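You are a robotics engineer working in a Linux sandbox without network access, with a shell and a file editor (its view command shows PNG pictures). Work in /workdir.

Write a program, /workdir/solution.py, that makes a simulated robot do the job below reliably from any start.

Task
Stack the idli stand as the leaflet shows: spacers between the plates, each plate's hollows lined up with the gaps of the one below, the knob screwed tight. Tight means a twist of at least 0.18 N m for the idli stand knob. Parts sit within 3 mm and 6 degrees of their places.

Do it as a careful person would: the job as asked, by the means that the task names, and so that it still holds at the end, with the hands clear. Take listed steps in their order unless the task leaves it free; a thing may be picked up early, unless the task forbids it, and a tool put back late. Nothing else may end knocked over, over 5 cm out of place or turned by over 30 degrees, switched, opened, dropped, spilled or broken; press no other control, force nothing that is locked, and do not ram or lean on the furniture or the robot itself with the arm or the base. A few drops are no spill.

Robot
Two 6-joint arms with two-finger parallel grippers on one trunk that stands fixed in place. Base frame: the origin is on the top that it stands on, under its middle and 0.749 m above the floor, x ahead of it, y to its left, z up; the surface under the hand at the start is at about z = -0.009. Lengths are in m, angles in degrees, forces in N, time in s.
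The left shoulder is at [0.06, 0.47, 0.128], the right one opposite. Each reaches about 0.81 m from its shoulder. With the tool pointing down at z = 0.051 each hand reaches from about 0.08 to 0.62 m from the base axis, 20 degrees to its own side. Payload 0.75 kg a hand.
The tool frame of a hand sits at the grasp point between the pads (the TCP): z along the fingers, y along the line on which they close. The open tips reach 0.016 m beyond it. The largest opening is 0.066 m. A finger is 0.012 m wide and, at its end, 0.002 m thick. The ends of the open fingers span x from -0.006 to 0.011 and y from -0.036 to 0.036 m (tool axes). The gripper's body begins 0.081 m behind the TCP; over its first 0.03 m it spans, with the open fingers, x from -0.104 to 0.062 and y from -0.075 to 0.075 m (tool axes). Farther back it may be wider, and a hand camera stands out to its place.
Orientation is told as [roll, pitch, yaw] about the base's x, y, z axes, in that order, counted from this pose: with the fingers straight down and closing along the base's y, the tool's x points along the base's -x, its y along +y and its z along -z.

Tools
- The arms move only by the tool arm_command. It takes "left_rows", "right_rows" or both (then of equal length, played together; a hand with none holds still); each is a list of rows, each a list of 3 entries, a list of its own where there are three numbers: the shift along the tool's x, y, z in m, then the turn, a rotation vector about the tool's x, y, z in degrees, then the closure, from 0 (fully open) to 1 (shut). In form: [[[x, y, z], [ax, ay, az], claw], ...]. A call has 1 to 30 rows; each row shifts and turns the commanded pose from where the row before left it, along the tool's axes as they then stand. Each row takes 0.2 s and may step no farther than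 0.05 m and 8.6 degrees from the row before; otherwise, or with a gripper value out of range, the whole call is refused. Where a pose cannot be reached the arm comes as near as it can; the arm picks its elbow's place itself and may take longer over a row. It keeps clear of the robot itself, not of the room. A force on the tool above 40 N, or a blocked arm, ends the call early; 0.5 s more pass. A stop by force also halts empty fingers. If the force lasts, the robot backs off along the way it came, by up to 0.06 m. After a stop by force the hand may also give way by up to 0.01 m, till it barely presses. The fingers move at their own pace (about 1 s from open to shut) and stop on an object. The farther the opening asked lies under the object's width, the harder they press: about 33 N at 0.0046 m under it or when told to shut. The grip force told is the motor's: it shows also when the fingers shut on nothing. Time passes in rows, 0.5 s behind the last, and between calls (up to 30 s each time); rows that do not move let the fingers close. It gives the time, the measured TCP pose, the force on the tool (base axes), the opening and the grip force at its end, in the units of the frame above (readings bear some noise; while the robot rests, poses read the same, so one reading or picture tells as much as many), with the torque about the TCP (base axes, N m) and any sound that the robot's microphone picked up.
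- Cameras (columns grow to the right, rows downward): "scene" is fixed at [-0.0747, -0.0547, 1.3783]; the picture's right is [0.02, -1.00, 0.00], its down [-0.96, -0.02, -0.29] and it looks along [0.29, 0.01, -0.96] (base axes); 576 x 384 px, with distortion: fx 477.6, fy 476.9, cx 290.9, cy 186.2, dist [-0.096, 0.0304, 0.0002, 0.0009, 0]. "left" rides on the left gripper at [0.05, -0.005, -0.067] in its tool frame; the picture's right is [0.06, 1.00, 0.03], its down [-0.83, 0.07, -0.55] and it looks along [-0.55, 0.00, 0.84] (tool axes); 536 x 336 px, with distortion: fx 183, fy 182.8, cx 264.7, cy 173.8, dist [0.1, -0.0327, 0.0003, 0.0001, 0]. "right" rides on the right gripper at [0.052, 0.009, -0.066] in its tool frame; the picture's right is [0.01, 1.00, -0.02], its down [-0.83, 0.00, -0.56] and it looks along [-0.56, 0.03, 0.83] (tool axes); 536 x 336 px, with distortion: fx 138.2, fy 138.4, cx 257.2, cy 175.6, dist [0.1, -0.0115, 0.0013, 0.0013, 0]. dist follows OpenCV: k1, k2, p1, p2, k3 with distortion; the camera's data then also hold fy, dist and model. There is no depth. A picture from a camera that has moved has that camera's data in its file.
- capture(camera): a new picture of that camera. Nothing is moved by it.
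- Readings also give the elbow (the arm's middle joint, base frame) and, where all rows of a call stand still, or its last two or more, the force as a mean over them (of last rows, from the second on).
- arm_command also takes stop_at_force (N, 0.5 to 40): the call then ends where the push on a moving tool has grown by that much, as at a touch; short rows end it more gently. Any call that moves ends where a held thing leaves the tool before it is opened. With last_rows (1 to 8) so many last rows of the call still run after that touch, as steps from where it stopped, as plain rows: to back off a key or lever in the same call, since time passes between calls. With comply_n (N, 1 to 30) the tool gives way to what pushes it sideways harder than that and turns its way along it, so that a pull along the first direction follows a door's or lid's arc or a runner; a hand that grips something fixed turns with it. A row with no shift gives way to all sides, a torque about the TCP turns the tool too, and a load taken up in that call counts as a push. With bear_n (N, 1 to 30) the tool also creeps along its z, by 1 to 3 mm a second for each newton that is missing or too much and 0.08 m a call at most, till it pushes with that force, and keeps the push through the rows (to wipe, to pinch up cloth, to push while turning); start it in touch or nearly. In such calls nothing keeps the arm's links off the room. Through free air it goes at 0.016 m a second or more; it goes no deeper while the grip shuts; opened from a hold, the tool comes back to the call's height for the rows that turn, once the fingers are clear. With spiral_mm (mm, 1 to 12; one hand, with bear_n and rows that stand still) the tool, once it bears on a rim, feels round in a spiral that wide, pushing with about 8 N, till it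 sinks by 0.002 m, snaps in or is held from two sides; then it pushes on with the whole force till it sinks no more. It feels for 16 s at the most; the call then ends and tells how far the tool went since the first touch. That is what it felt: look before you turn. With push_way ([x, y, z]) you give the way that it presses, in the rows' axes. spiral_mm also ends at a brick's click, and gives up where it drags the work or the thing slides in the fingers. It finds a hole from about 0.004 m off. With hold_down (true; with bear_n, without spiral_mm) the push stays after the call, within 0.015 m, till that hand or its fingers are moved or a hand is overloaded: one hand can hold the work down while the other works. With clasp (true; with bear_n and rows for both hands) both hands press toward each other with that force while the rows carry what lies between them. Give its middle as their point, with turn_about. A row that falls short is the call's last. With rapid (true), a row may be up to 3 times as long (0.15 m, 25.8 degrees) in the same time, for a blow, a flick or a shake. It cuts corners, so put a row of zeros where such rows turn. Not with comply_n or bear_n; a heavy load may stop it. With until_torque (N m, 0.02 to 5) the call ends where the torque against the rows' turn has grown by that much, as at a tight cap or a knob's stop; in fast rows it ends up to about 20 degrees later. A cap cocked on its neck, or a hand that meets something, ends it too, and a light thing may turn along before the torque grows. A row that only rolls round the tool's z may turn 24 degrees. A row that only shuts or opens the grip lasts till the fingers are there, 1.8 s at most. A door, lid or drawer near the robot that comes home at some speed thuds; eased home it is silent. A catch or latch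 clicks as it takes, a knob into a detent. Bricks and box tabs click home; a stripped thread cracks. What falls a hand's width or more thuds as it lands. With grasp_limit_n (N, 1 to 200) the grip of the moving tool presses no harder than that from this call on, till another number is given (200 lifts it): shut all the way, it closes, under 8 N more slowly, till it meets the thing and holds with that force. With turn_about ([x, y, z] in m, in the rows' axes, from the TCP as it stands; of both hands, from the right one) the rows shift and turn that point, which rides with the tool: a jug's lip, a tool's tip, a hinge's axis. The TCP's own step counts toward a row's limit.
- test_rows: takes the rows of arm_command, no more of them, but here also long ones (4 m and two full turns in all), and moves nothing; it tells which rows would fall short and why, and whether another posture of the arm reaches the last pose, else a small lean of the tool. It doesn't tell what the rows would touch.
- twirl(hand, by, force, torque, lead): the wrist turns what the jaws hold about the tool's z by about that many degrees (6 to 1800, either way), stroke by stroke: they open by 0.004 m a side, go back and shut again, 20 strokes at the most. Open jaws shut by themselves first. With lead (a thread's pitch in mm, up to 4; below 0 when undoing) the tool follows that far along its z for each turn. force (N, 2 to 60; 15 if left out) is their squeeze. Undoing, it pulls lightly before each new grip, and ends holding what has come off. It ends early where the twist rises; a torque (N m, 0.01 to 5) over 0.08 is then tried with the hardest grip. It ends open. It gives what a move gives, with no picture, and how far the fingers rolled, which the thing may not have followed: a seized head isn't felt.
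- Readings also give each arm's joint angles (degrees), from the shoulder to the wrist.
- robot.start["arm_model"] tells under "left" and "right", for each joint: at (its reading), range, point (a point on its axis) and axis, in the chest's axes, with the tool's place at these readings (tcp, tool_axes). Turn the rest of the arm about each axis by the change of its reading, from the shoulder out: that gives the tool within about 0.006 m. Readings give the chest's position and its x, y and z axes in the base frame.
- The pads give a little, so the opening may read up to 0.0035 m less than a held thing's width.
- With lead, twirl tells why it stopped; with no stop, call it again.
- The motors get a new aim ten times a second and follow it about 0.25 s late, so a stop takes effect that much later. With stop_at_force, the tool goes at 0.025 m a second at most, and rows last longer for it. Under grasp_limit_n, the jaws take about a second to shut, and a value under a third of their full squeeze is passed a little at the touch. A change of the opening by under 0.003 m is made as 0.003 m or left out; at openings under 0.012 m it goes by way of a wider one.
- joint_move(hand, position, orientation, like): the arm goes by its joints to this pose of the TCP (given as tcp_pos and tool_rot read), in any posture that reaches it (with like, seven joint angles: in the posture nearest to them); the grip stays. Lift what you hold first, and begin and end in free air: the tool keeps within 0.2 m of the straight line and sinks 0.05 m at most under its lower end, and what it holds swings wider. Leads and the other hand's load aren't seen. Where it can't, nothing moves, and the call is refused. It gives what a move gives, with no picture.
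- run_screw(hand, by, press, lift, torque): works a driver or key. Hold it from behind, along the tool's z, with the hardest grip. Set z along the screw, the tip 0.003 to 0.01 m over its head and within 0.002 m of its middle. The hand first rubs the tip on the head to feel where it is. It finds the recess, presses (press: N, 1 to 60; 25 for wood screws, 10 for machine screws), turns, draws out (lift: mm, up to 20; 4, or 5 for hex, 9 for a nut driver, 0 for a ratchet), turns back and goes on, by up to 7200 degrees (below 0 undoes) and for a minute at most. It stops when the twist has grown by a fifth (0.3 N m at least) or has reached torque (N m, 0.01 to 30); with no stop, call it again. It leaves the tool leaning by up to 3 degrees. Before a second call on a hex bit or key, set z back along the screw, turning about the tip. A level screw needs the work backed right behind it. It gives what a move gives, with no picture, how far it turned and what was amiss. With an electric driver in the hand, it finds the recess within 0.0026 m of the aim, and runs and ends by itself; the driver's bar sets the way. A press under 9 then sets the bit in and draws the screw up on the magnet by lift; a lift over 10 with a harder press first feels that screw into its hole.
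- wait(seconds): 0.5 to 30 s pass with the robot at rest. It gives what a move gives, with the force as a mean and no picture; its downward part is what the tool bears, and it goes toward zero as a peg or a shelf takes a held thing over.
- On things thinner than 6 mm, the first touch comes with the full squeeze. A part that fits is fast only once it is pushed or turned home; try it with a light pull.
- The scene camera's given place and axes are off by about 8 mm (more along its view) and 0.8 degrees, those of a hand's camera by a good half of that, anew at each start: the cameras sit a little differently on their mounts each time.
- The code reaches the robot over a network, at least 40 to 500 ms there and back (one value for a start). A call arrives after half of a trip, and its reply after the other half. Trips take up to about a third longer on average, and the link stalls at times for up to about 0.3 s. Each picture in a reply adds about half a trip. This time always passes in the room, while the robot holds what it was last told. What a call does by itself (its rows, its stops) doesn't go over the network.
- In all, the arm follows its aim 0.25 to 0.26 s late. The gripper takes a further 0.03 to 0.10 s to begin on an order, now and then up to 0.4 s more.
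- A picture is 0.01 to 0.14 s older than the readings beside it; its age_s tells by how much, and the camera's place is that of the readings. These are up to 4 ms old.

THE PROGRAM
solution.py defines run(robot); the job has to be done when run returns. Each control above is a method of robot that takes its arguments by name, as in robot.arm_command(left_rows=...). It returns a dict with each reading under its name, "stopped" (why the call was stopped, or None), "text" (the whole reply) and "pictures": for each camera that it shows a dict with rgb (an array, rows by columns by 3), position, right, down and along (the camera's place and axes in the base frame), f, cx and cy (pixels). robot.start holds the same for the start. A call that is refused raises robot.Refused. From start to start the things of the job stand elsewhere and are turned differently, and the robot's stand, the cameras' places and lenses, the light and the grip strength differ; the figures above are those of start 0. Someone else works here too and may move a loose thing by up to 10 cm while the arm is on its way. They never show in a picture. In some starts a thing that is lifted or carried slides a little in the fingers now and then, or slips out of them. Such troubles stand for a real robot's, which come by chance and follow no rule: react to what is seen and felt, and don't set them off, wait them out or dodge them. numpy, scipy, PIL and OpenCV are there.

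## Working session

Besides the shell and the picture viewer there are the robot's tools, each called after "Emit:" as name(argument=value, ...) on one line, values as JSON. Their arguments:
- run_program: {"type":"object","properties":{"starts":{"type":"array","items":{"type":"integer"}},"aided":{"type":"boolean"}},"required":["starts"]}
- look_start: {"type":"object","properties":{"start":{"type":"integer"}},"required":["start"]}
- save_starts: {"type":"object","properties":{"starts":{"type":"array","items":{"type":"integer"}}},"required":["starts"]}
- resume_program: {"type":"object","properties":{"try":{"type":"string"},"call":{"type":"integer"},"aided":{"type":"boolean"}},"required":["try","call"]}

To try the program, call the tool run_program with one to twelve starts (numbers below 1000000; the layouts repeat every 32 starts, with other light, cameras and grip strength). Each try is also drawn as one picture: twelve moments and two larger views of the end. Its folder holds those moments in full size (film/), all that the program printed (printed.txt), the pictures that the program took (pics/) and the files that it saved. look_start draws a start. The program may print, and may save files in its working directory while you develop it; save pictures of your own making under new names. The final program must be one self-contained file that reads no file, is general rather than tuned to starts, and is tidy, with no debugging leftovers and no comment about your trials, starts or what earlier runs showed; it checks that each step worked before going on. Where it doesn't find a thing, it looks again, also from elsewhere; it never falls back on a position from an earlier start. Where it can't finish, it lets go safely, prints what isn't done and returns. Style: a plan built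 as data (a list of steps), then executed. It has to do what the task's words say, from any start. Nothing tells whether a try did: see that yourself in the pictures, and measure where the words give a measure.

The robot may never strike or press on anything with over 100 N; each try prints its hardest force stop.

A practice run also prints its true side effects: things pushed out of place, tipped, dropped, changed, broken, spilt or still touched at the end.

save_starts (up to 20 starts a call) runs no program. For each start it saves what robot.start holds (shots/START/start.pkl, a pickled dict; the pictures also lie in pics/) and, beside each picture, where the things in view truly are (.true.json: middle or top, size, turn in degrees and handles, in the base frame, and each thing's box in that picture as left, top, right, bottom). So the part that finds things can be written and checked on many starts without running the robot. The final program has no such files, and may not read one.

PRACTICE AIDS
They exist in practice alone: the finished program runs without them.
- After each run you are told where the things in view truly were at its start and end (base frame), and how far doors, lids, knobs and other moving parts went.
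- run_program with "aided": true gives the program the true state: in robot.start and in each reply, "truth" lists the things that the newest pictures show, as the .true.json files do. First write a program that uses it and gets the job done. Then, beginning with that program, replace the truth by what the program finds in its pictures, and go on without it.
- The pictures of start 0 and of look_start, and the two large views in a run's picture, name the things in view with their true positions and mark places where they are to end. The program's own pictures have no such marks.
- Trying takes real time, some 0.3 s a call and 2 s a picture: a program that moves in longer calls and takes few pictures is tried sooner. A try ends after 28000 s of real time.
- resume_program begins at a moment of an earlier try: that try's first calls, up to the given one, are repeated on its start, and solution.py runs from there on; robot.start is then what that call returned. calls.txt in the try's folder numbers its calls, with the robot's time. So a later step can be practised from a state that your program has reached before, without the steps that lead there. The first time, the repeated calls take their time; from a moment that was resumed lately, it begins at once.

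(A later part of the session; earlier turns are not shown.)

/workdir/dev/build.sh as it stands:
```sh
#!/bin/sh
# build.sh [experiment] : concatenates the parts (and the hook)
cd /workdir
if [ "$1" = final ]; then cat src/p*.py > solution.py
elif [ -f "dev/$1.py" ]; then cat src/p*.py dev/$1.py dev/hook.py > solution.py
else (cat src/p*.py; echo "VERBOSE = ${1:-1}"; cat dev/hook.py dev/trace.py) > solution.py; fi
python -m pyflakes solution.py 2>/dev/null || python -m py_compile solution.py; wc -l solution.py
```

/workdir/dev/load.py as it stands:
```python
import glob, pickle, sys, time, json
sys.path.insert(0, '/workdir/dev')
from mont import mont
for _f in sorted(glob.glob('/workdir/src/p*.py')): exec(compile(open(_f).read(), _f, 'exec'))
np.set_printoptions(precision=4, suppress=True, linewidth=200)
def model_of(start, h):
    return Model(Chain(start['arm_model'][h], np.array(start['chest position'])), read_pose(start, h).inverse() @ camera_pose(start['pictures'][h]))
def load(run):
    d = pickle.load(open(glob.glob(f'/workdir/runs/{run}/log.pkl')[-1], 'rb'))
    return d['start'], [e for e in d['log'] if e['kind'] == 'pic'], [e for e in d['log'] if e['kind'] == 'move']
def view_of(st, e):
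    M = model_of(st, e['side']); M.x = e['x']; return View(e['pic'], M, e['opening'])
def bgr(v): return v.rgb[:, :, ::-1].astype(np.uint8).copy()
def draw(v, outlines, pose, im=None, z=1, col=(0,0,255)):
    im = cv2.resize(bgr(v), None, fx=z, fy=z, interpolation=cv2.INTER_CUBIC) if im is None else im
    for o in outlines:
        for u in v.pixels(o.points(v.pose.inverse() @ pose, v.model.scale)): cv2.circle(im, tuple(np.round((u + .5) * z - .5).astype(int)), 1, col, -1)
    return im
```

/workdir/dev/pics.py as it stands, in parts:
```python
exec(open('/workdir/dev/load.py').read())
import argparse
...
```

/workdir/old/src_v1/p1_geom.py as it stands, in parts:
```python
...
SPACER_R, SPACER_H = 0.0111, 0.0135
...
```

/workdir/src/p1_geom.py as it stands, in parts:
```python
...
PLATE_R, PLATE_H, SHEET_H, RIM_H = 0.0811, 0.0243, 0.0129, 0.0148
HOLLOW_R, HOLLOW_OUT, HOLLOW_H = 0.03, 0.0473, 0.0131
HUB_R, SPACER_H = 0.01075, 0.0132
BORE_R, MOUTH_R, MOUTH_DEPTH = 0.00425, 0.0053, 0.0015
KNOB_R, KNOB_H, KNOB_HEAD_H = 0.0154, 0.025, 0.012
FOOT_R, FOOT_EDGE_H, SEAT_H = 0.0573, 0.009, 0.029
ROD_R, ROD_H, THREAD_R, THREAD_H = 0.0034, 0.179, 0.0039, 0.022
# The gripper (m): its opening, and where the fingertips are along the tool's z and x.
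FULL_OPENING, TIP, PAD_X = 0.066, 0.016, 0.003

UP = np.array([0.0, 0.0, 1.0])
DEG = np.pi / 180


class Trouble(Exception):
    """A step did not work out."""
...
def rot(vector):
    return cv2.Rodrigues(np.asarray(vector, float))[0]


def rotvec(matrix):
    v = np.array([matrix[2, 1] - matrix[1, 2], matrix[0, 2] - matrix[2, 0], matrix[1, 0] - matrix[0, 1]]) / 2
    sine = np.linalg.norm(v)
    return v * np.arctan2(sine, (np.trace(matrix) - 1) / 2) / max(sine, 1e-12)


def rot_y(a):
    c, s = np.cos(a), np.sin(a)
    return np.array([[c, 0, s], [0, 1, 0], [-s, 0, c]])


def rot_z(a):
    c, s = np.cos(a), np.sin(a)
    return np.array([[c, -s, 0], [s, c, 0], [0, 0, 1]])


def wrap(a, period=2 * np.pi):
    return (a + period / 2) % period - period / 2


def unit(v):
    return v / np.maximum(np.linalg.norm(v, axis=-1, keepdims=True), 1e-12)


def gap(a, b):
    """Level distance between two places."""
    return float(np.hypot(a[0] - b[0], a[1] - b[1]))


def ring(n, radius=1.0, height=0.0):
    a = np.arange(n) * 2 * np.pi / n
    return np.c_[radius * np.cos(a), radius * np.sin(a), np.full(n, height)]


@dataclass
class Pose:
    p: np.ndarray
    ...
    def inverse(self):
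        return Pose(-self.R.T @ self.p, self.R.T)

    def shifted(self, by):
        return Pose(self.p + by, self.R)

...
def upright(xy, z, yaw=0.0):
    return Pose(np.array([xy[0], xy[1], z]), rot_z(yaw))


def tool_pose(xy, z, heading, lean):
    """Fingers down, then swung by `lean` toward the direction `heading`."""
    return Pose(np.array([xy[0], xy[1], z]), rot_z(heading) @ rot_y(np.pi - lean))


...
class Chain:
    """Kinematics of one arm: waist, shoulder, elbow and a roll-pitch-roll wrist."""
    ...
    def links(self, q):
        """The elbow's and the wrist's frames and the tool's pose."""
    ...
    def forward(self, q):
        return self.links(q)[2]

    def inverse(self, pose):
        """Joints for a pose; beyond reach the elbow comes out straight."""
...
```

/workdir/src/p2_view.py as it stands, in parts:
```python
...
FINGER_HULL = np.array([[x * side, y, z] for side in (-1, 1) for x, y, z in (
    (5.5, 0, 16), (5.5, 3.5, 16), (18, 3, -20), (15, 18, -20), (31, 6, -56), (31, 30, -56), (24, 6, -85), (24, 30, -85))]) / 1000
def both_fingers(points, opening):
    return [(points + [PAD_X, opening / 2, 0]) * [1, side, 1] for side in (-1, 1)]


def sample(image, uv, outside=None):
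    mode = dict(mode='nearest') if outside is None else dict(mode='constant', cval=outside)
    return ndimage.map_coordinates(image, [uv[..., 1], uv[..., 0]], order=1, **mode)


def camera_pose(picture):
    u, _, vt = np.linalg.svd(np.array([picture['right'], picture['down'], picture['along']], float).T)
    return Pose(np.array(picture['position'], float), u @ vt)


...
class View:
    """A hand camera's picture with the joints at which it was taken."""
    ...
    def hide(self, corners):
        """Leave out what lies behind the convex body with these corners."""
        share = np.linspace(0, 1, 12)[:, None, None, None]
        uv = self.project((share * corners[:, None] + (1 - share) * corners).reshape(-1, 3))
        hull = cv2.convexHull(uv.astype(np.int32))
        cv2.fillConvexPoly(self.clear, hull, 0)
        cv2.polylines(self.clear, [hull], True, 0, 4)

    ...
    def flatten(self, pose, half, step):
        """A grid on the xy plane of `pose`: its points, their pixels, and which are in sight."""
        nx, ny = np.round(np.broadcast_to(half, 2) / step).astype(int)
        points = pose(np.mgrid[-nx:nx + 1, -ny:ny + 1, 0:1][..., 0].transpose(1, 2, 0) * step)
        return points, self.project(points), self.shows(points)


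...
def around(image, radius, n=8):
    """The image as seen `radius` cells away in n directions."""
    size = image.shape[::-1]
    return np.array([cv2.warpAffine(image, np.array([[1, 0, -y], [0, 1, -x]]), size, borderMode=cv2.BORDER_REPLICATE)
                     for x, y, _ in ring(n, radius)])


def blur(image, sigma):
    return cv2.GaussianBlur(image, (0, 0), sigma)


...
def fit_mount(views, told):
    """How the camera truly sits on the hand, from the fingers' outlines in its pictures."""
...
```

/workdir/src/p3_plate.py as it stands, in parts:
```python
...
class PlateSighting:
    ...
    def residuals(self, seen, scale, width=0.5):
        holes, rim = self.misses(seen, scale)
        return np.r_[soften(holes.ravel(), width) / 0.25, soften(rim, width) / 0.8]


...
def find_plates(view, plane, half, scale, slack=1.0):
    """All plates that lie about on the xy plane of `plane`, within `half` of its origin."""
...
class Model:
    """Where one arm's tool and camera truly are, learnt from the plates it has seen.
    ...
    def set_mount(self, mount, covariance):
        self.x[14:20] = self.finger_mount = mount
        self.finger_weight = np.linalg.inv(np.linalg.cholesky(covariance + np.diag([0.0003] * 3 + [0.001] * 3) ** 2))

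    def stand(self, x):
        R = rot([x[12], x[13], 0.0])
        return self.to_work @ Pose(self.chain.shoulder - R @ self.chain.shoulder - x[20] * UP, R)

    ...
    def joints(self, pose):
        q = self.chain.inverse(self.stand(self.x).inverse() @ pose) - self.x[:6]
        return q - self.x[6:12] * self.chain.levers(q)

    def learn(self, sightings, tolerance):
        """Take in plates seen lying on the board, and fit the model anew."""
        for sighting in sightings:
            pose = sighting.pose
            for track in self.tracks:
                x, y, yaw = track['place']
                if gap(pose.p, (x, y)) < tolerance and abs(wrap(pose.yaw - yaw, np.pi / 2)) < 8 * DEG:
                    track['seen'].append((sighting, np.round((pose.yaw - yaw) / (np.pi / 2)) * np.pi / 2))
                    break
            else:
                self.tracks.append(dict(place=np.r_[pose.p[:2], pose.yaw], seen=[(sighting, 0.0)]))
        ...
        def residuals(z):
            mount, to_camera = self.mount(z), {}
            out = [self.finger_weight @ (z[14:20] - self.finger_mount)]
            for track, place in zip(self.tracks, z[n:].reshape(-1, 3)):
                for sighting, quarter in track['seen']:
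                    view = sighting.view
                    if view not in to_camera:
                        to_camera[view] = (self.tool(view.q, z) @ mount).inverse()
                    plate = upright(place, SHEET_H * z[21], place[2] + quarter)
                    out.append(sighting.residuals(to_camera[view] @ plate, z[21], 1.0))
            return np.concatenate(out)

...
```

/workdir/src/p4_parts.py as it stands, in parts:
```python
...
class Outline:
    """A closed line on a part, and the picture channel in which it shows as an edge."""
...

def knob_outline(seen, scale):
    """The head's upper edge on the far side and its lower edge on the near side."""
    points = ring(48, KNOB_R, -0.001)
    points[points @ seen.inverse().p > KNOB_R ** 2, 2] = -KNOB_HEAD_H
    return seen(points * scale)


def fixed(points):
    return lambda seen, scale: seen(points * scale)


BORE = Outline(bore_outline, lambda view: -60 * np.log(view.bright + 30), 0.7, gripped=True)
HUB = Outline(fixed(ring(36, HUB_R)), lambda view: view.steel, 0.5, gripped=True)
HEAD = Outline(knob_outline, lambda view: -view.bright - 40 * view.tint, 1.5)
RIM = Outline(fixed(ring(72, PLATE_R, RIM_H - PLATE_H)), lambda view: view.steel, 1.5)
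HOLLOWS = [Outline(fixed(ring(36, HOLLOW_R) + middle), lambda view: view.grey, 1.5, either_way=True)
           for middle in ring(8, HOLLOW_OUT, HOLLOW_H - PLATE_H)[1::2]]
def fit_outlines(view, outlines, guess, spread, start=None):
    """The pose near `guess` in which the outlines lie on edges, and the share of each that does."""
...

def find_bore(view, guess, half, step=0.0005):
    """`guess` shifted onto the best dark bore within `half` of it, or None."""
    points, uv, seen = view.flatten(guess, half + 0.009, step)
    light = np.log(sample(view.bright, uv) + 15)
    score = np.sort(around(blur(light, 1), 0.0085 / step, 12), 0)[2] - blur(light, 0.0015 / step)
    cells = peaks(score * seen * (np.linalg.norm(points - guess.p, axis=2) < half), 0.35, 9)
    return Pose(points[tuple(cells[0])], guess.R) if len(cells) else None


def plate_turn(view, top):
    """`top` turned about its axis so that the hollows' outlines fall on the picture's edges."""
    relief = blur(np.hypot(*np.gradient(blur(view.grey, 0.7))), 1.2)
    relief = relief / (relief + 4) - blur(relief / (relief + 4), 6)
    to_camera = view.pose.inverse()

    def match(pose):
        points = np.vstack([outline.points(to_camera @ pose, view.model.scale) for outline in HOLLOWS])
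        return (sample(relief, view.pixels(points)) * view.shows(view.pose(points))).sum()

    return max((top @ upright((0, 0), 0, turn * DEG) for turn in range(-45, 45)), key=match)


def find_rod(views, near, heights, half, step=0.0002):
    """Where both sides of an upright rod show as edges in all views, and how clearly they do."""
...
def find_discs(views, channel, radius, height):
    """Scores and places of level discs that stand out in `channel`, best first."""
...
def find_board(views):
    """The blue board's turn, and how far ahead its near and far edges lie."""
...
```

```bash
cd /workdir && python - <<'E'
p='src/p1_geom.py'; s=open(p).read()
s=s.replace("HUB_R, SPACER_H = 0.01075, 0.0132","HUB_R, SPACER_R, SPACER_H = 0.0107, 0.0109, 0.0132")
s=s.replace("KNOB_R, KNOB_H, KNOB_HEAD_H = 0.0154, 0.025, 0.012","KNOB_R, KNOB_H, KNOB_HEAD_H, BOSS_R = 0.0154, 0.025, 0.012, 0.0107\nKNOB_LEAD_IN, PITCH = 0.0075, 0.00115")
s=s.replace("FULL_OPENING, TIP, PAD_X = 0.066, 0.016, 0.003\n","""FULL_OPENING, TIP, PAD_X = 0.066, 0.016, 0.003

TRAVEL = 0.25  # height over the board (m) at which a hand and its load clear the rod
PRESS, TWIST = 18, 0.3  # push that keeps the stand from spinning (N), twist given to the knob (N m)
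""")
open(p,'w').write(s)

p='src/p4_parts.py'; s=open(p).read()
a=s.index("def knob_outline"); b=s.index("def fixed")
s=s[:a]+'''def knob_outline(seen, scale):
    """The head's upper edge on the far side; on the near side its lower edge, or the boss's if that shows."""
    eye, points = seen.inverse().p, ring(48, KNOB_R, -0.001)
    toward = unit(eye * [1, 1, 0])
    near = points @ toward
    points[near > 0.003, 2] = -KNOB_HEAD_H
    boss = np.sqrt(np.maximum(BOSS_R ** 2 - KNOB_R ** 2 + near ** 2, 0))
    shows = (near > 0) & (boss > 0) & ((near - boss) * eye[2] < (KNOB_H - KNOB_HEAD_H) * (eye @ toward - KNOB_R))
    points[shows] += (boss - near)[shows, None] * toward + (KNOB_HEAD_H - KNOB_H) * UP
    return seen(points * scale)


'''+s[b:]
s=s.replace('''HEAD = Outline(''','''RING = Outline(fixed(ring(36, SPACER_R)), lambda view: view.steel, 0.5, gripped=True)
HEAD = Outline(''')
a=s.index("def find_bore"); b=s.index("def plate_turn")
s=s[:a]+'''def find_patch(view, channel, radius, guess, half):
    """`guess` shifted onto the round patch within `half` of it that stands out most in `channel`."""
    step = radius / 8
    points, uv, _ = view.flatten(guess, half + radius + 0.005, step)
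    light = sample(channel(view), uv)
    score = blur(light, 3) - np.sort(around(blur(light, 1), (radius + 0.004) / step, 12), 0)[4:10].mean(0)
    score[np.linalg.norm(points - guess.p, axis=2) > half] = -np.inf
    return Pose(points[np.unravel_index(score.argmax(), score.shape)], guess.R)


'''+s[b:]
s=s.replace('''    """`top` turned about its axis so that the hollows' outlines fall on the picture's edges."""''','''    """The turn of `top` about its axis that brings the hollows' outlines onto the picture's edges."""''')
s=s.replace('''    def match(pose):
        points = np.vstack([outline.points(to_camera @ pose,''','''    def match(turn):
        points = np.vstack([outline.points(to_camera @ top @ turn,''')
s=s.replace('''    return max((top @ upright((0, 0), 0, turn * DEG) for turn in range(-45, 45)), key=match)
''','''    return max((upright((0, 0), 0, angle * DEG) for angle in range(-45, 45)), key=match)


def fit_part(view, outlines, guess, spread, start=None):
    """The pose of the middle of a part's top; None if the picture does not bear it out."""
    pose, shares = fit_outlines(view, outlines, guess, spread, start)
    if RIM in outlines:
        turn = plate_turn(view, pose)
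        pose, shares = fit_outlines(view, outlines + HOLLOWS, guess @ turn, spread, pose @ turn)
    return pose if shares.mean() > 0.4 else None


@dataclass(eq=False)
class Kind:
    """A kind of part: its size, how it is gripped and how it is recognised."""
    name: str
    count: int
    radius: float
    height: float
    neck: float  # radius where the fingers take it
    depth: float  # how far under its top the pads' middle lies
    patch: float  # radius of the first outline
    outlines: list

    def hold(self, lean=LEAN):
        """The pose of its top in the tool's axes, when it is gripped by a hand that leans so."""
        R = tool_pose((0, 0), 0, 0, lean).R.T
        return Pose(np.array([PAD_X * lean / LEAN, 0, TIP - 0.005]) + self.depth * R[:, 2], R)

    def grasp(self, top, heading, lean=LEAN):
        return upright(top, top[2], heading) @ self.hold(lean).inverse()

    @property
    def opening(self):
        return 2 * self.neck + 0.016

    def locate(self, view, guess, half, spread):
        start = find_patch(view, self.outlines[0].channel, self.patch, guess, half)
        return fit_part(view, self.outlines, guess, spread, start)


PLATE = Kind('plate', 4, PLATE_R, PLATE_H, HUB_R, 0.0018, BORE_R, [BORE, HUB, RIM])
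SPACER = Kind('spacer', 3, SPACER_R, SPACER_H, SPACER_R, 0.0035, BORE_R, [BORE, RING])
KNOB = Kind('knob', 1, KNOB_R, KNOB_H, KNOB_R, 0.007, KNOB_R, [HEAD])


@dataclass(eq=False)
class Part:
    kind: Kind
    top: Pose
''')
s=s.replace("@dataclass\nclass Outline","@dataclass(eq=False)\nclass Outline")
s=s.rstrip()+'''


def find_parts(views):
    """Loose parts that the views show, each with a score that is higher the surer it is."""
    scale, found = views[0].model.scale, []
    for view in views:
        for seen in find_plates(view, upright(view.tool.p, SHEET_H * scale), 0.25, scale):
            top = upright(seen.pose.p, PLATE_H * scale, seen.pose.yaw)
            found.append((2 - np.sqrt(np.trace(seen.covariance)), Part(PLATE, top)))
    for kind, channel in ((SPACER, lambda view: np.log(view.steel + 15) / 2 - 0.7 * view.tint),
                          (KNOB, lambda view: -0.6 * np.log(view.bright + 15) - 0.85 * view.tint)):
        for score, place in find_discs(views, channel, kind.radius * scale, min(kind.height, 0.018) * scale):
            found.append((score, Part(kind, upright(place, kind.height * scale))))
    return [(score, part) for score, part in found if score > 0.33]


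'''
open(p,'w').write(s)
p='src/p1_geom.py'; s=open(p).read()
s=s.replace("DEG = np.pi / 180\n","DEG = np.pi / 180\nLEAN = 30 * DEG\n")
open(p,'w').write(s)
E
cat > src/p5_arm.py <<'E'
# ---------------------------------------------------------------- arms

def box(*sides):
    return np.array(list(itertools.product(*(np.linspace(*side) for side in sides))))


GRIPPER_BODY = np.vstack([box((-0.042, 0.045, 5), (-0.078, 0.078, 9), (-0.083, -0.135, 3)),
                          box((-0.105, -0.06, 3), (-0.025, 0.025, 3), (-0.1, -0.14, 2))])


def read_pose(reply, side):
    roll, pitch, yaw = np.array(reply[side + '_tool_rot']) * DEG
    return Pose(np.array(reply[side + '_tcp_pos'], float), rot_z(yaw) @ rot_y(pitch) @ rot([roll, 0, 0]) @ rot_y(np.pi))


class Arm:
    """Moves one arm, with all poses given as they truly are."""

    def __init__(self, robot, side):
        start, picture = robot.start, robot.start['pictures'][side]
        self.robot, self.side = robot, side
        self.chain = Chain(start['arm_model'][side], np.array(start['chest position']))
        self.aim = read_pose(start, side)
        self.model = Model(self.chain, self.aim.inverse() @ camera_pose(picture))
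        self.top_edge = unit(np.array([0, -picture['cy'], picture['f']]))
        self.claw = 0.0
        self.note(start)

    shoulder = property(lambda self: self.model.to_work(self.chain.shoulder))
    pose = property(lambda self: self.model.tool(self.q))
    wish = property(lambda self: self.model.tool(self.chain.inverse(self.aim)))

    def note(self, reply):
        self.q = self.chain.inverse(read_pose(reply, self.side))
        self.opening = reply[self.side + '_opening']
        self.twist = reply[self.side + '_ft_torque'][2]

    def look(self):
        return View(self.robot.capture(camera=self.side)['pictures'][self.side], self.model, self.opening)

    def holds(self, kind):
        return self.claw == 1 and abs(self.opening - 2 * kind.neck * self.model.scale) < 0.0045

    def bearing(self, place):
        return np.arctan2(place[1] - self.shoulder[1], place[0] - self.shoulder[0])

    def ease(self, pose):
        return self.chain.ease(self.model.joints(pose))

    def above(self, pose):
        """The pose raised to the height for travel, and drawn in as far as the reach needs."""
        high, outward = Pose(np.r_[pose.p[:2], max(pose.p[2], TRAVEL)], pose.R), rot_z(self.bearing(pose.p))[:, 0]
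        drawn_in = (high.shifted(-by * outward) for by in np.arange(0, 0.1, 0.01))
        return next((other for other in drawn_in if self.ease(other) > 5 * DEG), high)

    def viewpoint(self, point, z, heading, least_lean=0.0):
        """A pose at height z from which `point` shows between the fingertips and the picture's edge."""
        mount, poses = self.model.mount(), []
        for lean in np.arange(least_lean, 55 * DEG, 5 * DEG):
            tool = tool_pose((0, 0), z, heading, lean)
            gaze = tool.R @ ((mount.R @ self.top_edge + unit([PAD_X, 0, TIP] - mount.p)) * [1, 0, 1])
            eye = tool(mount.p)
            poses.append(tool.shifted(point - eye - gaze * (point[2] - eye[2]) / gaze[2]))
        return max(poses, key=lambda pose: min(self.ease(pose), 10 * DEG))

    def balls(self, pose, opening):
        """Middles and radii of balls that enclose the hand and the forearm with a margin."""
        share = np.linspace(0, 1, 5)[:, None, None]
        fingers = np.vstack(both_fingers((share * FINGER_HULL[:-2] + (1 - share) * FINGER_HULL[2:]).reshape(-1, 3), opening))
        camera = self.model.mount().p + box((0, 0, 1), (0, 0, 1), (0, -0.03, 3))
        elbow, wrist, _ = self.chain.links(self.model.joints(pose))
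        limb = self.model.stand(self.model.x)(np.linspace(elbow.p, wrist.p, 8))
        groups = [(pose(fingers), 0.002 + 0.05 * (TIP - fingers[:, 2])), (pose(GRIPPER_BODY), 0.008), (pose(camera), 0.018),
                  (pose(box((0, 0, 1), (0, 0, 1), (-0.14, -0.17, 2))), 0.045), (limb, 0.045)]
        return np.vstack([p for p, _ in groups]), np.concatenate([np.broadcast_to(r, len(p)) for p, r in groups])

    def send(self, aims):
        for first in range(0, len(aims), 30):
            rows = []
            for aim in aims[first:first + 30]:
                step, self.aim = self.aim.inverse() @ aim, aim
                rows.append([step.p.tolist(), (rotvec(step.R) / DEG).tolist(), self.claw])
            reply = self.robot.arm_command(**{self.side + '_rows': rows})
            self.note(reply)
            if reply['stopped']:
                self.aim = read_pose(reply, self.side)
                raise Trouble(reply['stopped'])

    def open(self, width):
        self.claw = float(np.clip(1 - width / FULL_OPENING, 0, 1))
        self.send([self.aim])

    def line(self, a, b, step):
        """Poses from a to b on which the wrist moves straight and the hand turns evenly."""
        back = np.array([0, 0, -self.chain.hand])
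        turn = rotvec(a.R.T @ b.R)
        n = int(max(np.linalg.norm(b.p - a.p) / step, np.linalg.norm(turn) / (8.1 * DEG))) + 1
        frames = [Pose(a(back) + s * (b(back) - a(back)), a.R @ rot(s * turn)) for s in np.arange(1, n + 1) / n]
        return [Pose(frame(-back), frame.R) for frame in frames]

    def go(self, *poses, step=0.025, press=0.0):
        """Go through the poses; `press` (N) winds up shoulder and elbow so that the hand pushes straight down."""
        path = [self.wish]
        for pose in poses:
            q = self.model.joints(pose)
            levers = [gap(self.chain.forward(q).p, joint) for joint in (self.chain.shoulder, self.chain.links(q)[0].p)]
            q[1:3] += press * np.array(levers) / JOINT_STIFFNESS
            path += self.line(path[-1], self.model.tool(q) if press else pose, step)
        self.send([self.chain.forward(self.model.joints(pose)) for pose in path[1:]])

    def travel(self, pose):
        self.go(self.above(self.wish), self.above(pose), pose)

    def feed(self, stations, point, tolerance, tries=8):
        """Go from station to station, each time aiming off by what the soft joints have fallen short so far."""
        lead = self.wish(point) - self.pose(point)
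        for k, station in enumerate(stations + stations[-1:] * tries):
            self.go(station.shifted(lead), step=0.006)
            miss = station(point) - self.pose(point)
            lead = lead + miss
            if np.abs(lead).max() > 0.016 or k + 1 >= len(stations) and np.linalg.norm(miss / tolerance) < 1:
                break

    def lower(self, stations, point):
        """Like feed, but downward and without pushing on: False if something is in the way."""
        lead = self.wish(point) - self.pose(point)
        for station in stations:
            self.go(station.shifted(lead), step=0.006)
            miss = station(point) - self.pose(point)
            if miss[2] < -0.0035:
                return False
            lead = lead + miss * [1, 1, 0.25]
        return True


E
sed -i 's/^TRAVEL = 0.25 /JOINT_STIFFNESS = 265, 227  # of shoulder and elbow (N m per rad)\n\nTRAVEL = 0.25 /' src/p1_geom.py
cat > src/p6_bench.py <<'E'
# ---------------------------------------------------------------- the job

# Places on the table that a hand looks at: distance from its shoulder (m), and degrees toward the other arm.
SURVEY = ((0.28, 5), (0.17, 35), (0.39, 30), (0.29, 60), (0.46, 48), (0.42, 68), (0.58, 55), (0.62, 72))
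# Close looks at plates: which plate (0 is the nearest), the hand's height (m), its heading and lean (degrees).
CLOSE_LOOKS = ((1, 0.13, 0, 20), (0, 0.15, 45, 0), (0, 0.09, -30, 0), (0, 0.08, 30, 25))
# Where a part is tried on the rod: along and across the hand's heading (m).
THREADING_TRIES = ((0, 0), (0.003, 0), (-0.003, 0), (0, 0.003), (0, -0.003))


class Bench:
    """What is known of the work, and what can be done to it.

    Places are in the work frame: on the board under the foot's middle, with the board's axes.
    """

    def __init__(self, robot):
        self.arms = [Arm(robot, 'left'), Arm(robot, 'right')]
        self.arm = self.arms[0]
        self.loose, self.stacked, self.sighted = [], [], []
        self.held = None  # a Part with its top in the tool's axes
        self.rod, self.edges = np.zeros(2), None
        self.surveys = 0

    scale = property(lambda self: self.arm.model.scale)

    def level(self, count=None):
        """Height of the stack's top, or of the top of its first `count` parts."""
        return (SEAT_H + sum(kind.height for kind in self.stacked[:count])) * self.scale

    def missing(self, kind):
        return kind.count - self.stacked.count(kind) - sum(part.kind is kind for part in self.loose)

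    def park(self, arm):
        pose = arm.model.to_work @ tool_pose(arm.chain.shoulder + [0.24, 0, 0], TRAVEL + 0.02, 0, 0)
        if gap(arm.wish.p, pose.p) > 0.05:
            arm.travel(pose)

    def use(self, arm):
        for other in self.arms:
            if other is not arm:
                self.park(other)
        self.arm = arm

    # ---- room for the hand

    def obstacles(self, but=None):
        """Upright cylinders (x, y, radius, top) round the trunk, the stand and the loose parts."""
        trunk = self.arm.model.to_work.p[:2]
        wide = (PLATE_R, self.level(2 * self.stacked.count(PLATE) - 1)) if self.stacked else (FOOT_R + 0.014, SEAT_H)
        cylinders = [(*trunk, 0.03, 1.0), (*trunk, 0.06, 0.06), (*self.rod, wide[0] * self.scale + 0.003, wide[1]),
                     (*self.rod, HUB_R, ROD_H * self.scale)]
        for part in self.loose:
            if part is not but:
                x, y, top = part.top.p
                cylinders += [(x, y, part.kind.neck * self.scale, top), (x, y, part.kind.radius * self.scale, min(top, RIM_H))]
        return np.array(cylinders)

    def room(self, arm, pose, opening, but=None):
        """What is left between the arm and the things about, or the leaflet that leans behind the board."""
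        middles, radii = arm.balls(pose, opening)
        cylinders = self.obstacles(but)
        beside = np.linalg.norm(middles[:, None, :2] - cylinders[:, :2], axis=2) - cylinders[:, 2]
        apart = np.maximum(beside, middles[:, 2:] - cylinders[:, 3]).min(1)
        return (np.minimum(apart, self.edges[1] + 0.02 + 0.4 * middles[:, 2] - middles[:, 0]) - radii).min()

    def comfort(self, arm, pose):
        """How well the arm can work at this pose; None where it cannot."""
        ease = min(arm.ease(other) for other in [pose.shifted(-0.01 * UP)] + arm.line(pose, arm.above(pose), 0.06))
        reach = gap(pose.p, arm.shoulder)
        askew = wrap(np.arctan2(pose.R[1, 2], pose.R[0, 2]) - arm.bearing(pose.p))
        return min(ease / (15 * DEG), 1) - 0.5 * askew ** 2 - 10 * max(reach - 0.5, 0) if ease > 0 else None

    def grasps(self, arm, part):
        """Headings at which the arm can take the part, each with a score."""
        for heading in arm.bearing(part.top.p) + np.arange(-80, 81, 8) * DEG:
            pose = part.kind.grasp(part.top.p, heading)
            comfort = self.comfort(arm, pose)
            if comfort is not None:
                room = min(self.room(arm, other, part.kind.opening, part) for other in [pose] + arm.line(pose, arm.above(pose), 0.1))
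                if room > 0:
                    yield comfort + min(room / 0.008, 1), heading

    def rod_comfort(self, arm, kind, heading):
        """How well the arm can lead a part down the rod at this heading; None where it cannot."""
        high, low = (kind.grasp(np.r_[self.rod, z + kind.height], heading) for z in (ROD_H * self.scale + 0.03, self.level()))
        return self.comfort(arm, low) if arm.ease(high) > 8 * DEG and abs(wrap(heading - arm.bearing(self.rod))) < 50 * DEG else None

    def ways(self, part, yaw, arms):
        """Score, arm and the headings for taking the part and for bringing it onto the rod with this yaw."""
        for arm in arms:
            bearing = arm.bearing(self.rod)
            for score, heading in self.grasps(arm, part):
                options = [0, -20 * DEG, 20 * DEG] if yaw is None else [wrap(heading + yaw - part.top.yaw - bearing, np.pi / 2)]
                for option in options:
                    comfort = self.rod_comfort(arm, part.kind, bearing + option)
                    if comfort is not None:
                        yield score + 2 * comfort, arm, heading, bearing + option

    def free_places(self, kind):
        """Parts of this kind as they could lie on the board, the freest place first."""
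        cylinders = self.obstacles()
        places = box((self.edges[0] + 0.015 + kind.radius / 2, self.edges[1] - 0.015 - kind.radius, 8), (-0.3, 0.3, 25), (0, 0, 1))
        free = (np.linalg.norm(places[:, None, :2] - cylinders[:, :2], axis=2) - cylinders[:, 2]).min(1) - kind.radius * self.scale
        order = np.argsort(0.1 * np.linalg.norm(places, axis=1) - np.minimum(free, 0.035))
        return [Part(kind, upright(places[k], kind.height * self.scale)) for k in order if free[k] > 0.008]

    # ---- looking

    def survey(self):
        """Pictures of the table from the working hand, each time from somewhat other places."""
        arm, views = self.arm, []
        inward, swerve = -np.sign(arm.chain.shoulder[1]), (0, 0, 25, -25, -40, 40, 10)[self.surveys % 7] * DEG
        self.surveys += 1
        arm.claw = 0.0
        for reach, angle in SURVEY:
            point = arm.model.to_work(arm.chain.shoulder + reach * rot_z(inward * angle * DEG)[:, 0]) * [1, 1, 0]
            pose = arm.viewpoint(point, TRAVEL, arm.bearing(point) + swerve)
            if arm.ease(pose) > 0:
                arm.travel(pose)
                views.append(arm.look())
        return views

    def list_parts(self, views):
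        """Add what these views show to the sighted parts, and take the surest for the loose ones."""
        for view, (x, y, radius, top) in itertools.product(views, self.obstacles()[2:4]):
            view.hide(np.vstack([ring(12, radius), ring(12, radius, top)]) + [x, y, 0])
        self.sighted += find_parts(views)
        self.loose = []
        for _, part in sorted(self.sighted, key=lambda sighted: -sighted[0]):
            x, y, _ = part.top.p
            by_board = self.edges[0] - 0.12 < x < self.edges[1] + 0.03 and abs(y) < 0.49 and gap((x, y), self.rod) > FOOT_R
            distinct = all(gap((x, y), other.top.p) > 0.8 * (part.kind.radius + other.kind.radius) for other in self.loose)
            if by_board and distinct and self.missing(part.kind):
                self.loose.append(part)

    def take_stock(self):
        self.sighted = []
        for arm in sorted(self.arms, key=lambda arm: arm is not self.arm):
            self.use(arm)
            self.list_parts(self.survey())
            if not any(self.missing(kind) for kind in (PLATE, SPACER, KNOB)):
                break

    def calibrate(self, side):
        """Learn one arm's errors, and find the foot, the board and the parts with its camera."""
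        self.use(next(arm for arm in self.arms if arm.side == side))
        arm, model = self.arm, self.arm.model
        self.park(arm)
        arm.open(0.025)
        narrow, views = arm.look(), self.survey()
        model.set_mount(*fit_mount([narrow] + views[1:4], model.told_mount))
        model.tracks = []
        for view in views:
            model.learn(view, 0.05)
        plates = sorted((track['place'] * [1, 1, 0] for track in model.tracks), key=lambda place: gap(place, arm.shoulder))
        if len(plates) < 2:
            raise Trouble('the %s hand sees fewer than two plates' % side)
        for k, (which, z, heading, lean) in enumerate(CLOSE_LOOKS):
            heading = arm.bearing(plates[which]) - np.sign(arm.chain.shoulder[1]) * heading * DEG
            (arm.travel if k < 2 else arm.go)(arm.viewpoint(plates[which] + SHEET_H * UP, z, heading, lean * DEG))
            model.learn(arm.look(), 0.012)
        for view in views:
            view.place()
        yaw, edges = find_board(views)
        feet = [place for _, place in find_discs(views, lambda view: -view.tint, FOOT_R * model.scale, FOOT_EDGE_H)
                if all(gap(place, plate) > PLATE_R for plate in plates) and edges[0] < place @ rot_z(yaw)[:, 0] < edges[1]]
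        if not feet:
            raise Trouble('the %s hand does not see the foot on the board' % side)
        model.to_work = upright(feet[0], 0, yaw).inverse()
        self.edges = edges + model.to_work.p[0]
        for view in views:
            view.place()
        self.list_parts(views)

    def sight_rod(self, heading):
        """Measure the rod in the posture in which a part is to be put on it."""
        arm, top, views = self.arm, ROD_H * self.scale, []
        arm.claw = 0.0
        heights = np.linspace(max(self.level() + 0.002, top - 0.045), top - 0.003, 24)
        for sideways in (-0.04, 0, 0.04):
            pose = SPACER.grasp(np.r_[self.rod, top + 0.032] + sideways * rot_z(heading)[:, 1], heading)
            (arm.go if views else arm.travel)(pose)
            views.append(arm.look())
        rod, clearness = find_rod(views, self.rod, heights, 0.006 if self.stacked else 0.015)
        if clearness < 0.25:
            raise Trouble('the rod does not show where the stand was seen')
        self.rod = rod

    def sight_top_plate(self):
        """The pose of the uppermost plate on the stand, which has to lie at its height."""
        arm = self.arm
        arm.claw = 0.0
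        guess = upright(self.rod, self.level(2 * self.stacked.count(PLATE) - 1))
        for swerve in (0, 30 * DEG, -30 * DEG):
            arm.travel(arm.viewpoint(guess.p, TRAVEL - 0.01, arm.bearing(self.rod) + swerve))
            top = fit_part(arm.look(), [RIM], guess, [0.005, 0.005, 0.005, 0.01, 0.01, 0.05])
            if top is not None and abs(top.p[2] - guess.p[2]) < 0.006:
                self.rod = top.p[:2]
                return top
        raise Trouble('the top plate does not show at its place on the stand')

    def sight_held(self):
        """Measure anew how the held part sits in the fingers."""
        arm, kind, view = self.arm, self.held.kind, self.arm.look()
        top = kind.locate(view, view.tool @ self.held.top, 0.001 if kind is KNOB else 0.008, [0.002] * 3 + [0.025, 0.025, 0.05])
        if top is None or not arm.holds(kind) or top.tilt > 8 * DEG:
            raise Trouble('the %s does not sit right in the fingers' % kind.name)
        self.held.top = view.tool.inverse() @ top

    # ---- handling

    def pick(self, part, heading):
        arm, kind = self.arm, part.kind
        point = kind.hold().p

        def over(*heights):
            return [kind.grasp(part.top.p + z * UP, heading) for z in heights]

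        arm.claw = 1 - kind.opening / FULL_OPENING
        arm.travel(*over(0.045))
        for heights, half, spread in (((0.033,), 0.02, [0.01, 0.01, 0.0015]), ((0.02, 0.007), 0.006, [0.001] * 3)):
            arm.feed(over(*heights), point, 0.0025)
            top = kind.locate(arm.look(), part.top, half, spread + [0.006, 0.006, 0.05])
            if top is None or gap(top.p, part.top.p) > 0.7 * half or abs(wrap(top.yaw - part.top.yaw)) > 8 * DEG:
                raise Trouble('the %s does not lie as it was seen' % kind.name)
            part.top = top
        arm.feed(over(0.003, 0), point, 0.001, tries=4)
        self.loose.remove(part)
        self.held = Part(kind, arm.pose.inverse() @ part.top)
        self.held.top.p[1] = 0
        arm.open(0)
        if not arm.holds(kind):
            raise Trouble('the fingers did not close on the %s' % kind.name)
        crowding = max(2 * PLATE_R * self.scale + 0.02 - gap(top.p, self.rod), 0) if kind is PLATE and self.stacked else 0
        away = crowding * unit(np.r_[top.p[:2] - self.rod, 0])
        arm.go(*over(0.016), *(pose.shifted(away) for pose in over(0.024, 0.045)), step=0.01)

    def put_down(self, places):
        """Lay the held part on the first of these places that the working arm can get to."""
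        arm, kind, hold = self.arm, self.held.kind, self.held.top
        for place in places:
            _, heading = max(self.grasps(arm, place), default=(0, None))
            if heading is not None:
                break
        else:
            raise Trouble('there is no place to lay the %s down' % kind.name)
        place.top = upright(place.top.p, place.top.p[2], (kind.grasp(place.top.p, heading) @ hold).yaw)
        stations = [place.top.shifted(z * UP) @ hold.inverse() for z in (0.045, 0.03, 0.02, 0.012, 0.007, 0.003, 0, -0.001)]
        arm.travel(stations[0])
        arm.feed(stations[1:3], hold.p, 0.002)
        arm.lower(stations[3:], hold.p)
        self.release()
        self.loose.append(place)

    def release(self):
        arm, kind, self.held = self.arm, self.held.kind, None
        arm.open(kind.opening)
        clear = arm.pose.shifted(max(ROD_H * self.scale + 0.03 - arm.pose.p[2], 0.02) * UP)
        arm.go(clear if gap(clear.p, self.rod) < FOOT_R else arm.above(clear), step=0.015)

    def hand_over(self, kind):
        """Move a part that no arm can bring to the rod to where the arm nearest the rod can take it."""
        taker = min(self.arms, key=lambda arm: gap(arm.shoulder, self.rod))
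        grasps = [(score, arm, part, heading) for part in self.loose if part.kind is kind
                  for arm in self.arms for score, heading in self.grasps(arm, part)]
        if not grasps:
            raise Trouble('no %s is found that a hand can take' % kind.name)
        _, arm, part, heading = max(grasps, key=lambda grasp: grasp[0])
        self.use(arm)
        self.pick(part, heading)
        self.put_down(place for place in self.free_places(kind) if len(list(self.grasps(taker, place))) >= 8)

    def thread(self, heading, yaw):
        """Bring the held part onto the rod and lead it down to its seat."""
        arm, kind = self.arm, self.held.kind
        top = ROD_H * self.scale
        seat = top - KNOB_LEAD_IN if kind is KNOB else self.level()

        def stations(heights, offset=(0, 0)):
            """Poses of the tool that have the part's underside at these heights."""
            turn = (kind.grasp(np.zeros(3), heading) @ self.held.top).yaw
            turn += 0 if yaw is None else wrap(yaw - turn, np.pi / 2)
            place = self.rod + rot_z(heading)[:2, :2] @ offset
            return [upright(place, z + kind.height * self.scale, turn) @ self.held.top.inverse() for z in heights]

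        def underside():
            return arm.pose(self.held.top.p)[2] - kind.height * self.scale

        arm.travel(*stations([top + 0.025]))
        entered = max(seat, top - 0.012)
        for offset in THREADING_TRIES:
            self.sight_held()
            arm.feed(stations(top + np.array([0.015, 0.011, 0.008, 0.006, 0.004]), offset), self.held.top.p, [0.0007, 0.0007, 0.002])
            arm.lower(stations(np.arange(top + 0.002, entered - 0.002, -0.002), offset), self.held.top.p)
            if underside() < entered + 0.0035:
                break
            arm.go(*stations([top + 0.028], offset), step=0.008)
        else:
            raise Trouble('the %s does not go onto the rod' % kind.name)
        if seat < entered:
            heights = np.linspace(entered, seat + 0.004, int((entered - seat) / 0.012) + 2)[1:]
            arm.lower(stations([*heights, seat + 0.001, seat - 0.001], offset), self.held.top.p)
        if underside() > seat + 0.005 or not arm.holds(kind):
            raise Trouble('the %s did not get down to its seat' % kind.name)

    # ---- the steps of the plan

    def add(self, kind):
        """Put the next part of this kind on the stand."""
        below = self.sight_top_plate().yaw if self.stacked else np.pi / 4
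        yaw = self.wanted_yaw = below + np.pi / 4 if kind is PLATE else None
        for _ in range(2):
            ways = [(score - 5 * gap(part.top.p, self.rod), part, *way) for part in self.loose if part.kind is kind
                    for score, *way in self.ways(part, yaw, self.arms)]
            if ways:
                break
            self.hand_over(kind)
        else:
            raise Trouble('no arm can bring a %s to the rod' % kind.name)
        _, part, arm, heading, rod_heading = max(ways, key=lambda way: way[0])
        if arm is not self.arm:
            self.use(arm)
            if self.stacked:
                self.sight_top_plate()
        self.sight_rod(rod_heading)
        self.pick(part, heading)
        self.thread(rod_heading, yaw)
        self.stacked.append(kind)
        self.release()

    def line_up(self):
        top = self.sight_top_plate()
        print('yaw error %.1f' % (wrap(top.yaw - self.wanted_yaw, np.pi / 2) / DEG))


def run(robot):
    bench = Bench(robot)
    bench.calibrate('left')
    bench.calibrate('right')
    for kind in [PLATE, SPACER] * 3 + [PLATE, KNOB]:
        bench.add(kind)
        if kind is PLATE:
            bench.line_up()
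    bench.sight_top_plate()
E
cat > dev/hook.py <<'E'


# ---- development hook
import pickle as _pickle, time as _time, traceback as _tb, sys as _sys
np.set_printoptions(precision=4, suppress=True, linewidth=220)
_LOG = []; _T = [0]; _OUT = open('trace.txt', 'w')
def _p(*a): print(*a, file=_OUT, flush=True)
_print = print
def print(*a, **k):
    _print(*a, **k)
    if 'file' not in k: _print('PRINT', *a, file=_OUT, flush=True)
_run = run
_note = Arm.note
def _by(n=4):
    f, o = _sys._getframe(2), []
    while f and len(o) < n:
        if not f.f_code.co_name.startswith('_'): o.append(f.f_code.co_name)
        f = f.f_back
    return '/'.join(o[::-1])
def _hlook(self):
    r = self.robot.capture(camera=self.side)
    _LOG.append(dict(kind='pic', side=self.side, pic=r['pictures'][self.side], truth=r.get('truth'), opening=self.opening, x=self.model.x.copy(), w=(self.model.to_work.p, self.model.to_work.R), t=_T[0], by=_by()))
    _p('   [pic %d %s call %d]' % (sum(e['kind'] == 'pic' for e in _LOG) - 1, _by(1), len(_LOG) - 2))
    return View(r['pictures'][self.side], self.model, self.opening)
def _hnote(self, r):
    _note(self, r); _T[0] = r['t']
    _LOG.append(dict(kind='move', side=self.side, r={k: v for k, v in r.items() if k != 'pictures'}, aim=(self.aim.p, self.aim.R), x=self.model.x.copy(), by=_by(5)))
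    _p('      m', self.side[0], _by(4)[:-5], r['t'], (self.pose.p * 1000).round(1), 'lead', ((self.wish.p - self.pose.p) * 1000).round(1), 'F', r[self.side + '_wrist_force'], 'M', self.twist, 'op', self.opening, r.get('stopped') or '', r.get('text', '').split('1.0]]')[-1].strip()[:200].replace('\n', ' '))
Arm.look, Arm.note = _hlook, _hnote
def run(robot):
    try:
        _run(robot)
    except Exception:
        print(_tb.format_exc()[-600:])
    finally:
        _pickle.dump(dict(log=_LOG, start=dict(robot.start)), open('log.pkl', 'wb'))
E
cat > dev/trace.py <<'E'
def _f(x):
    if isinstance(x, Pose): return '<%s y%.1f t%.1f>' % ((x.p * 1000).round(1), x.yaw / DEG, x.tilt / DEG)
    if isinstance(x, Part): return x.kind.name + _f(x.top)
    if isinstance(x, Kind): return x.name
    if isinstance(x, Arm): return x.side
    if isinstance(x, (float, np.floating)): return '%.4g' % x
    if isinstance(x, (tuple, list)): return '(' + ', '.join(map(_f, x)) + ')'
    if isinstance(x, (np.ndarray, str, int, type(None), np.bool_)): return str(x)
    return '.'
def _truth():
    T = next((e['truth'] for e in _LOG[::-1] if e['kind'] == 'pic'), None) or []
    return ' '.join('%s%s%d/%s' % (t['name'].split()[-1][:2], (np.array(t['centre']) * 1000).round().astype(int), t['yaw'], t.get('tilt')) for t in T if t['centre'][2] > 0.035 and t['name'].split()[-1] in ('plate', 'spacer', 'knob', 'foot'))
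def _wrap(owner, name, before=False, after=None):
    f = owner[name] if isinstance(owner, dict) else getattr(owner, name, None)
    if f is None: return
    def _g(*a, **k):
        if before: _p('>', name, _f(a[1:]), 't', _T[0])
        try: r = f(*a, **k)
        except Trouble as e:
            if not hasattr(e, 'seen'): e.seen = 1; _p('! TROUBLE in', name, e)
            raise
        if after: _p('  <', name, after(a, r))
        return r
    if isinstance(owner, dict): owner[name] = _g
    else: setattr(owner, name, _g)
for _n in 'add pick put_down hand_over thread line_up tighten take_stock recover square feel'.split(): _wrap(Bench, _n, True)
_wrap(Bench, 'calibrate', True, lambda a, r: 'rms %.2f x %s edges %s' % (a[0].arm.model.rms, a[0].arm.model.x.round(3), a[0].edges))
_wrap(Bench, 'list_parts', False, lambda a, r: _f(a[0].loose))
_wrap(Bench, 'sight_held', False, lambda a, r: _f(a[0].held.top.p * 1000) + ' TRUE ' + _truth())
_wrap(Bench, 'sight_top_plate', False, lambda a, r: _f(r) + ' want z %.1f' % (1000 * a[0].level(2 * a[0].stacked.count(PLATE) - 1)) + ' TRUE ' + _truth())
_wrap(globals(), 'fit_outlines', False, lambda a, r: _f(r[0]) + ' d%s %s' % (((r[0].p - a[2].p) * 1000).round(1), r[1].round(1)))
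_wrap(globals(), 'find_rod', False, lambda a, r: '%s d%s %.2f' % ((r[0] * 1000).round(1), ((r[0] - a[1]) * 1000).round(1), r[1]))
E
python - <<'E'
p='/workdir/src/p3_plate.py'; s=open(p).read()
s=s.replace('''    def learn(self, sightings, tolerance):
        """Take in plates seen lying on the board, and fit the model anew."""
''','''    def learn(self, view, tolerance):
        """Take in the plates that the view shows on the board, and fit the model anew."""
        view.place()
        slack = 4 if sum(len(track['seen']) for track in self.tracks) < 3 else 2
        sightings = find_plates(view, upright(view.tool.p, SHEET_H * self.scale), 0.25, self.scale, slack)
        if not sightings:
            return
''')
s=s.replace('''                    view = sighting.view
                    if view not in to_camera:
                        to_camera[view] = (self.tool(view.q, z) @ mount).inverse()
''','''                    if sighting.view not in to_camera:
                        to_camera[sighting.view] = (self.tool(sighting.view.q, z) @ mount).inverse()
''').replace("sighting.residuals(to_camera[view] @","sighting.residuals(to_camera[sighting.view] @")
open(p,'w').write(s)
p='/workdir/dev/load.py'; s=open(p).read()
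s=s.replace("M.x = e['x']; return","M.x = e['x']; M.to_work = Pose(*e['w']) if 'w' in e else M.to_work; return")
open(p,'w').write(s)
E
dev/build.sh 1
```

```text
1305 solution.py
```

Emit:
run_program(starts=[50,35], aided=true)

```text
start 50: the program ran to its end; ended at 296 s after 241 calls; force stops 0; side effects: none; picture: runs/016_start50/film.png
truly, at the start (base frame, m): idli plate middle [0.249, 0.13, 0.014], turned 116.0 degrees; steel spacer middle [0.208, -0.023, 0.009], turned 12.0 degrees; idli plate middle [0.388, -0.339, 0.014], turned -55.0 degrees; steel spacer middle [0.207, -0.091, 0.009], turned 141.0 degrees; idli plate middle [0.369, -0.016, 0.014], turned -79.0 degrees; steel spacer middle [0.184, -0.307, 0.009], turned -38.0 degrees; idli plate middle [0.254, -0.494, 0.014], turned 4.0 degrees; idli stand knob middle [0.191, -0.353, 0.015], turned 55.0 degrees; idli stand foot middle [0.274, -0.186, 0.09], turned -88.0 degrees; blue work board middle [0.312, -0.184, 0.0], turned -88.0 degrees; idli stand leaflet middle [0.586, -0.176, 0.122], turned -88.0 degrees
truly, at the end (base frame, m): idli plate middle [0.249, 0.13, 0.014], turned 116.0 degrees; steel spacer middle [0.276, -0.184, 0.061], turned 5.0 degrees; idli plate middle [0.276, -0.185, 0.043], turned -87.0 degrees; steel spacer middle [0.207, -0.091, 0.009], turned 141.0 degrees; idli plate middle [0.275, -0.185, 0.08], turned -39.0 degrees; steel spacer middle [0.181, -0.298, 0.009], turned -43.0 degrees; idli plate middle [0.254, -0.494, 0.014], turned 4.0 degrees; idli stand knob middle [0.191, -0.353, 0.015], turned 55.0 degrees; idli stand foot middle [0.276, -0.185, 0.09], turned -88.0 degrees; blue work board middle [0.312, -0.184, 0.0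], turned -88.0 degrees; idli stand leaflet middle [0.586, -0.176, 0.122], turned -88.0 degrees
yaw error 0.6
yaw error 3.5
ast):
  File "solution.py", line 1269, in run
    _run(robot)
    ~~~~^^^^^^^
  File "solution.py", line 1233, in run
    bench.add(kind)
    ~~~~~~~~~^^^^^^
  File "solution.py", line 1291, in _g
    try: r = f(*a, **k)
             ~^^^^^^^^^
  File "solution.py", line 1218, in add
    self.pick(part, heading)
    ~~~~~~~~~^^^^^^^^^^^^^^^
  File "solution.py", line 1291, in _g
    try: r = f(*a, **k)
             ~^^^^^^^^^
  File "solution.py", line 1125, in pick
    raise Trouble('the fingers did not close on the %s' % kind.name)
<run_path>.Trouble: the fingers did not close on the spacer

start 35: the program ran to its end; ended at 321 s after 220 calls; force stops 0; side effects: id plate2 is still touched; picture: runs/016_start35/film.png
truly, at the start (base frame, m): idli plate middle [0.277, 0.268, 0.023], turned -14.0 degrees; steel spacer middle [0.253, 0.139, 0.018], turned 130.0 degrees; idli plate middle [0.448, -0.163, 0.023], turned 147.0 degrees; steel spacer middle [0.235, 0.048, 0.018], turned -125.0 degrees; idli plate middle [0.401, 0.132, 0.023], turned 76.0 degrees; steel spacer middle [0.242, -0.146, 0.018], turned 44.0 degrees; idli plate middle [0.305, -0.322, 0.023], turned -59.0 degrees; idli stand knob middle [0.276, -0.207, 0.024], turned 79.0 degrees; idli stand foot middle [0.323, -0.023, 0.1], turned -84.0 degrees; blue work board middle [0.361, -0.02, 0.009], turned -84.0 degrees; idli stand leaflet middle [0.634, 0.007, 0.132], turned -84.0 degrees
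truly, at the end (base frame, m): idli plate middle [0.277, 0.268, 0.023], turned -14.0 degrees; steel spacer middle [0.253, 0.139, 0.018], turned 130.0 degrees; idli plate middle [0.323, -0.021, 0.052], turned -178.0 degrees; steel spacer middle [0.235, 0.048, 0.018], turned -125.0 degrees; idli plate middle [0.323, -0.021, 0.154], turned 50.0 degrees; steel spacer middle [0.323, -0.021, 0.071], turned 74.0 degrees; idli plate middle [0.305, -0.322, 0.023], turned -59.0 degrees; idli stand knob middle [0.276, -0.207, 0.024], turned 79.0 degrees; idli stand foot middle [0.323, -0.021, 0.1], turned -85.0 degrees; blue work board middle [0.361, -0.02, 0.009], turned -84.0 degrees; green checked napkin middle [0.311, -0.631, 0.018], its own corners [[0.422, -0.646, 0.0], [0.392, -0.548, 0.0], [0.22, -0.631, 0.0], [0.339, -0.744, 0.003]], 29% lying open; idli stand leaflet middle [0.634, 0.007, 0.132], turned -84.0 degrees
yaw error -3.3
e "solution.py", line 1269, in run
    _run(robot)
    ~~~~^^^^^^^
  File "solution.py", line 1233, in run
    bench.add(kind)
    ~~~~~~~~~^^^^^^
  File "solution.py", line 1291, in _g
    try: r = f(*a, **k)
             ~^^^^^^^^^
  File "solution.py", line 1219, in add
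    self.thread(rod_heading, yaw)
    ~~~~~~~~~~~^^^^^^^^^^^^^^^^^^
  File "solution.py", line 1291, in _g
    try: r = f(*a, **k)
             ~^^^^^^^^^
  File "solution.py", line 1196, in thread
    raise Trouble('the %s did not get down to its seat' % kind.name)
<run_path>.Trouble: the plate did not get down to its seat
```

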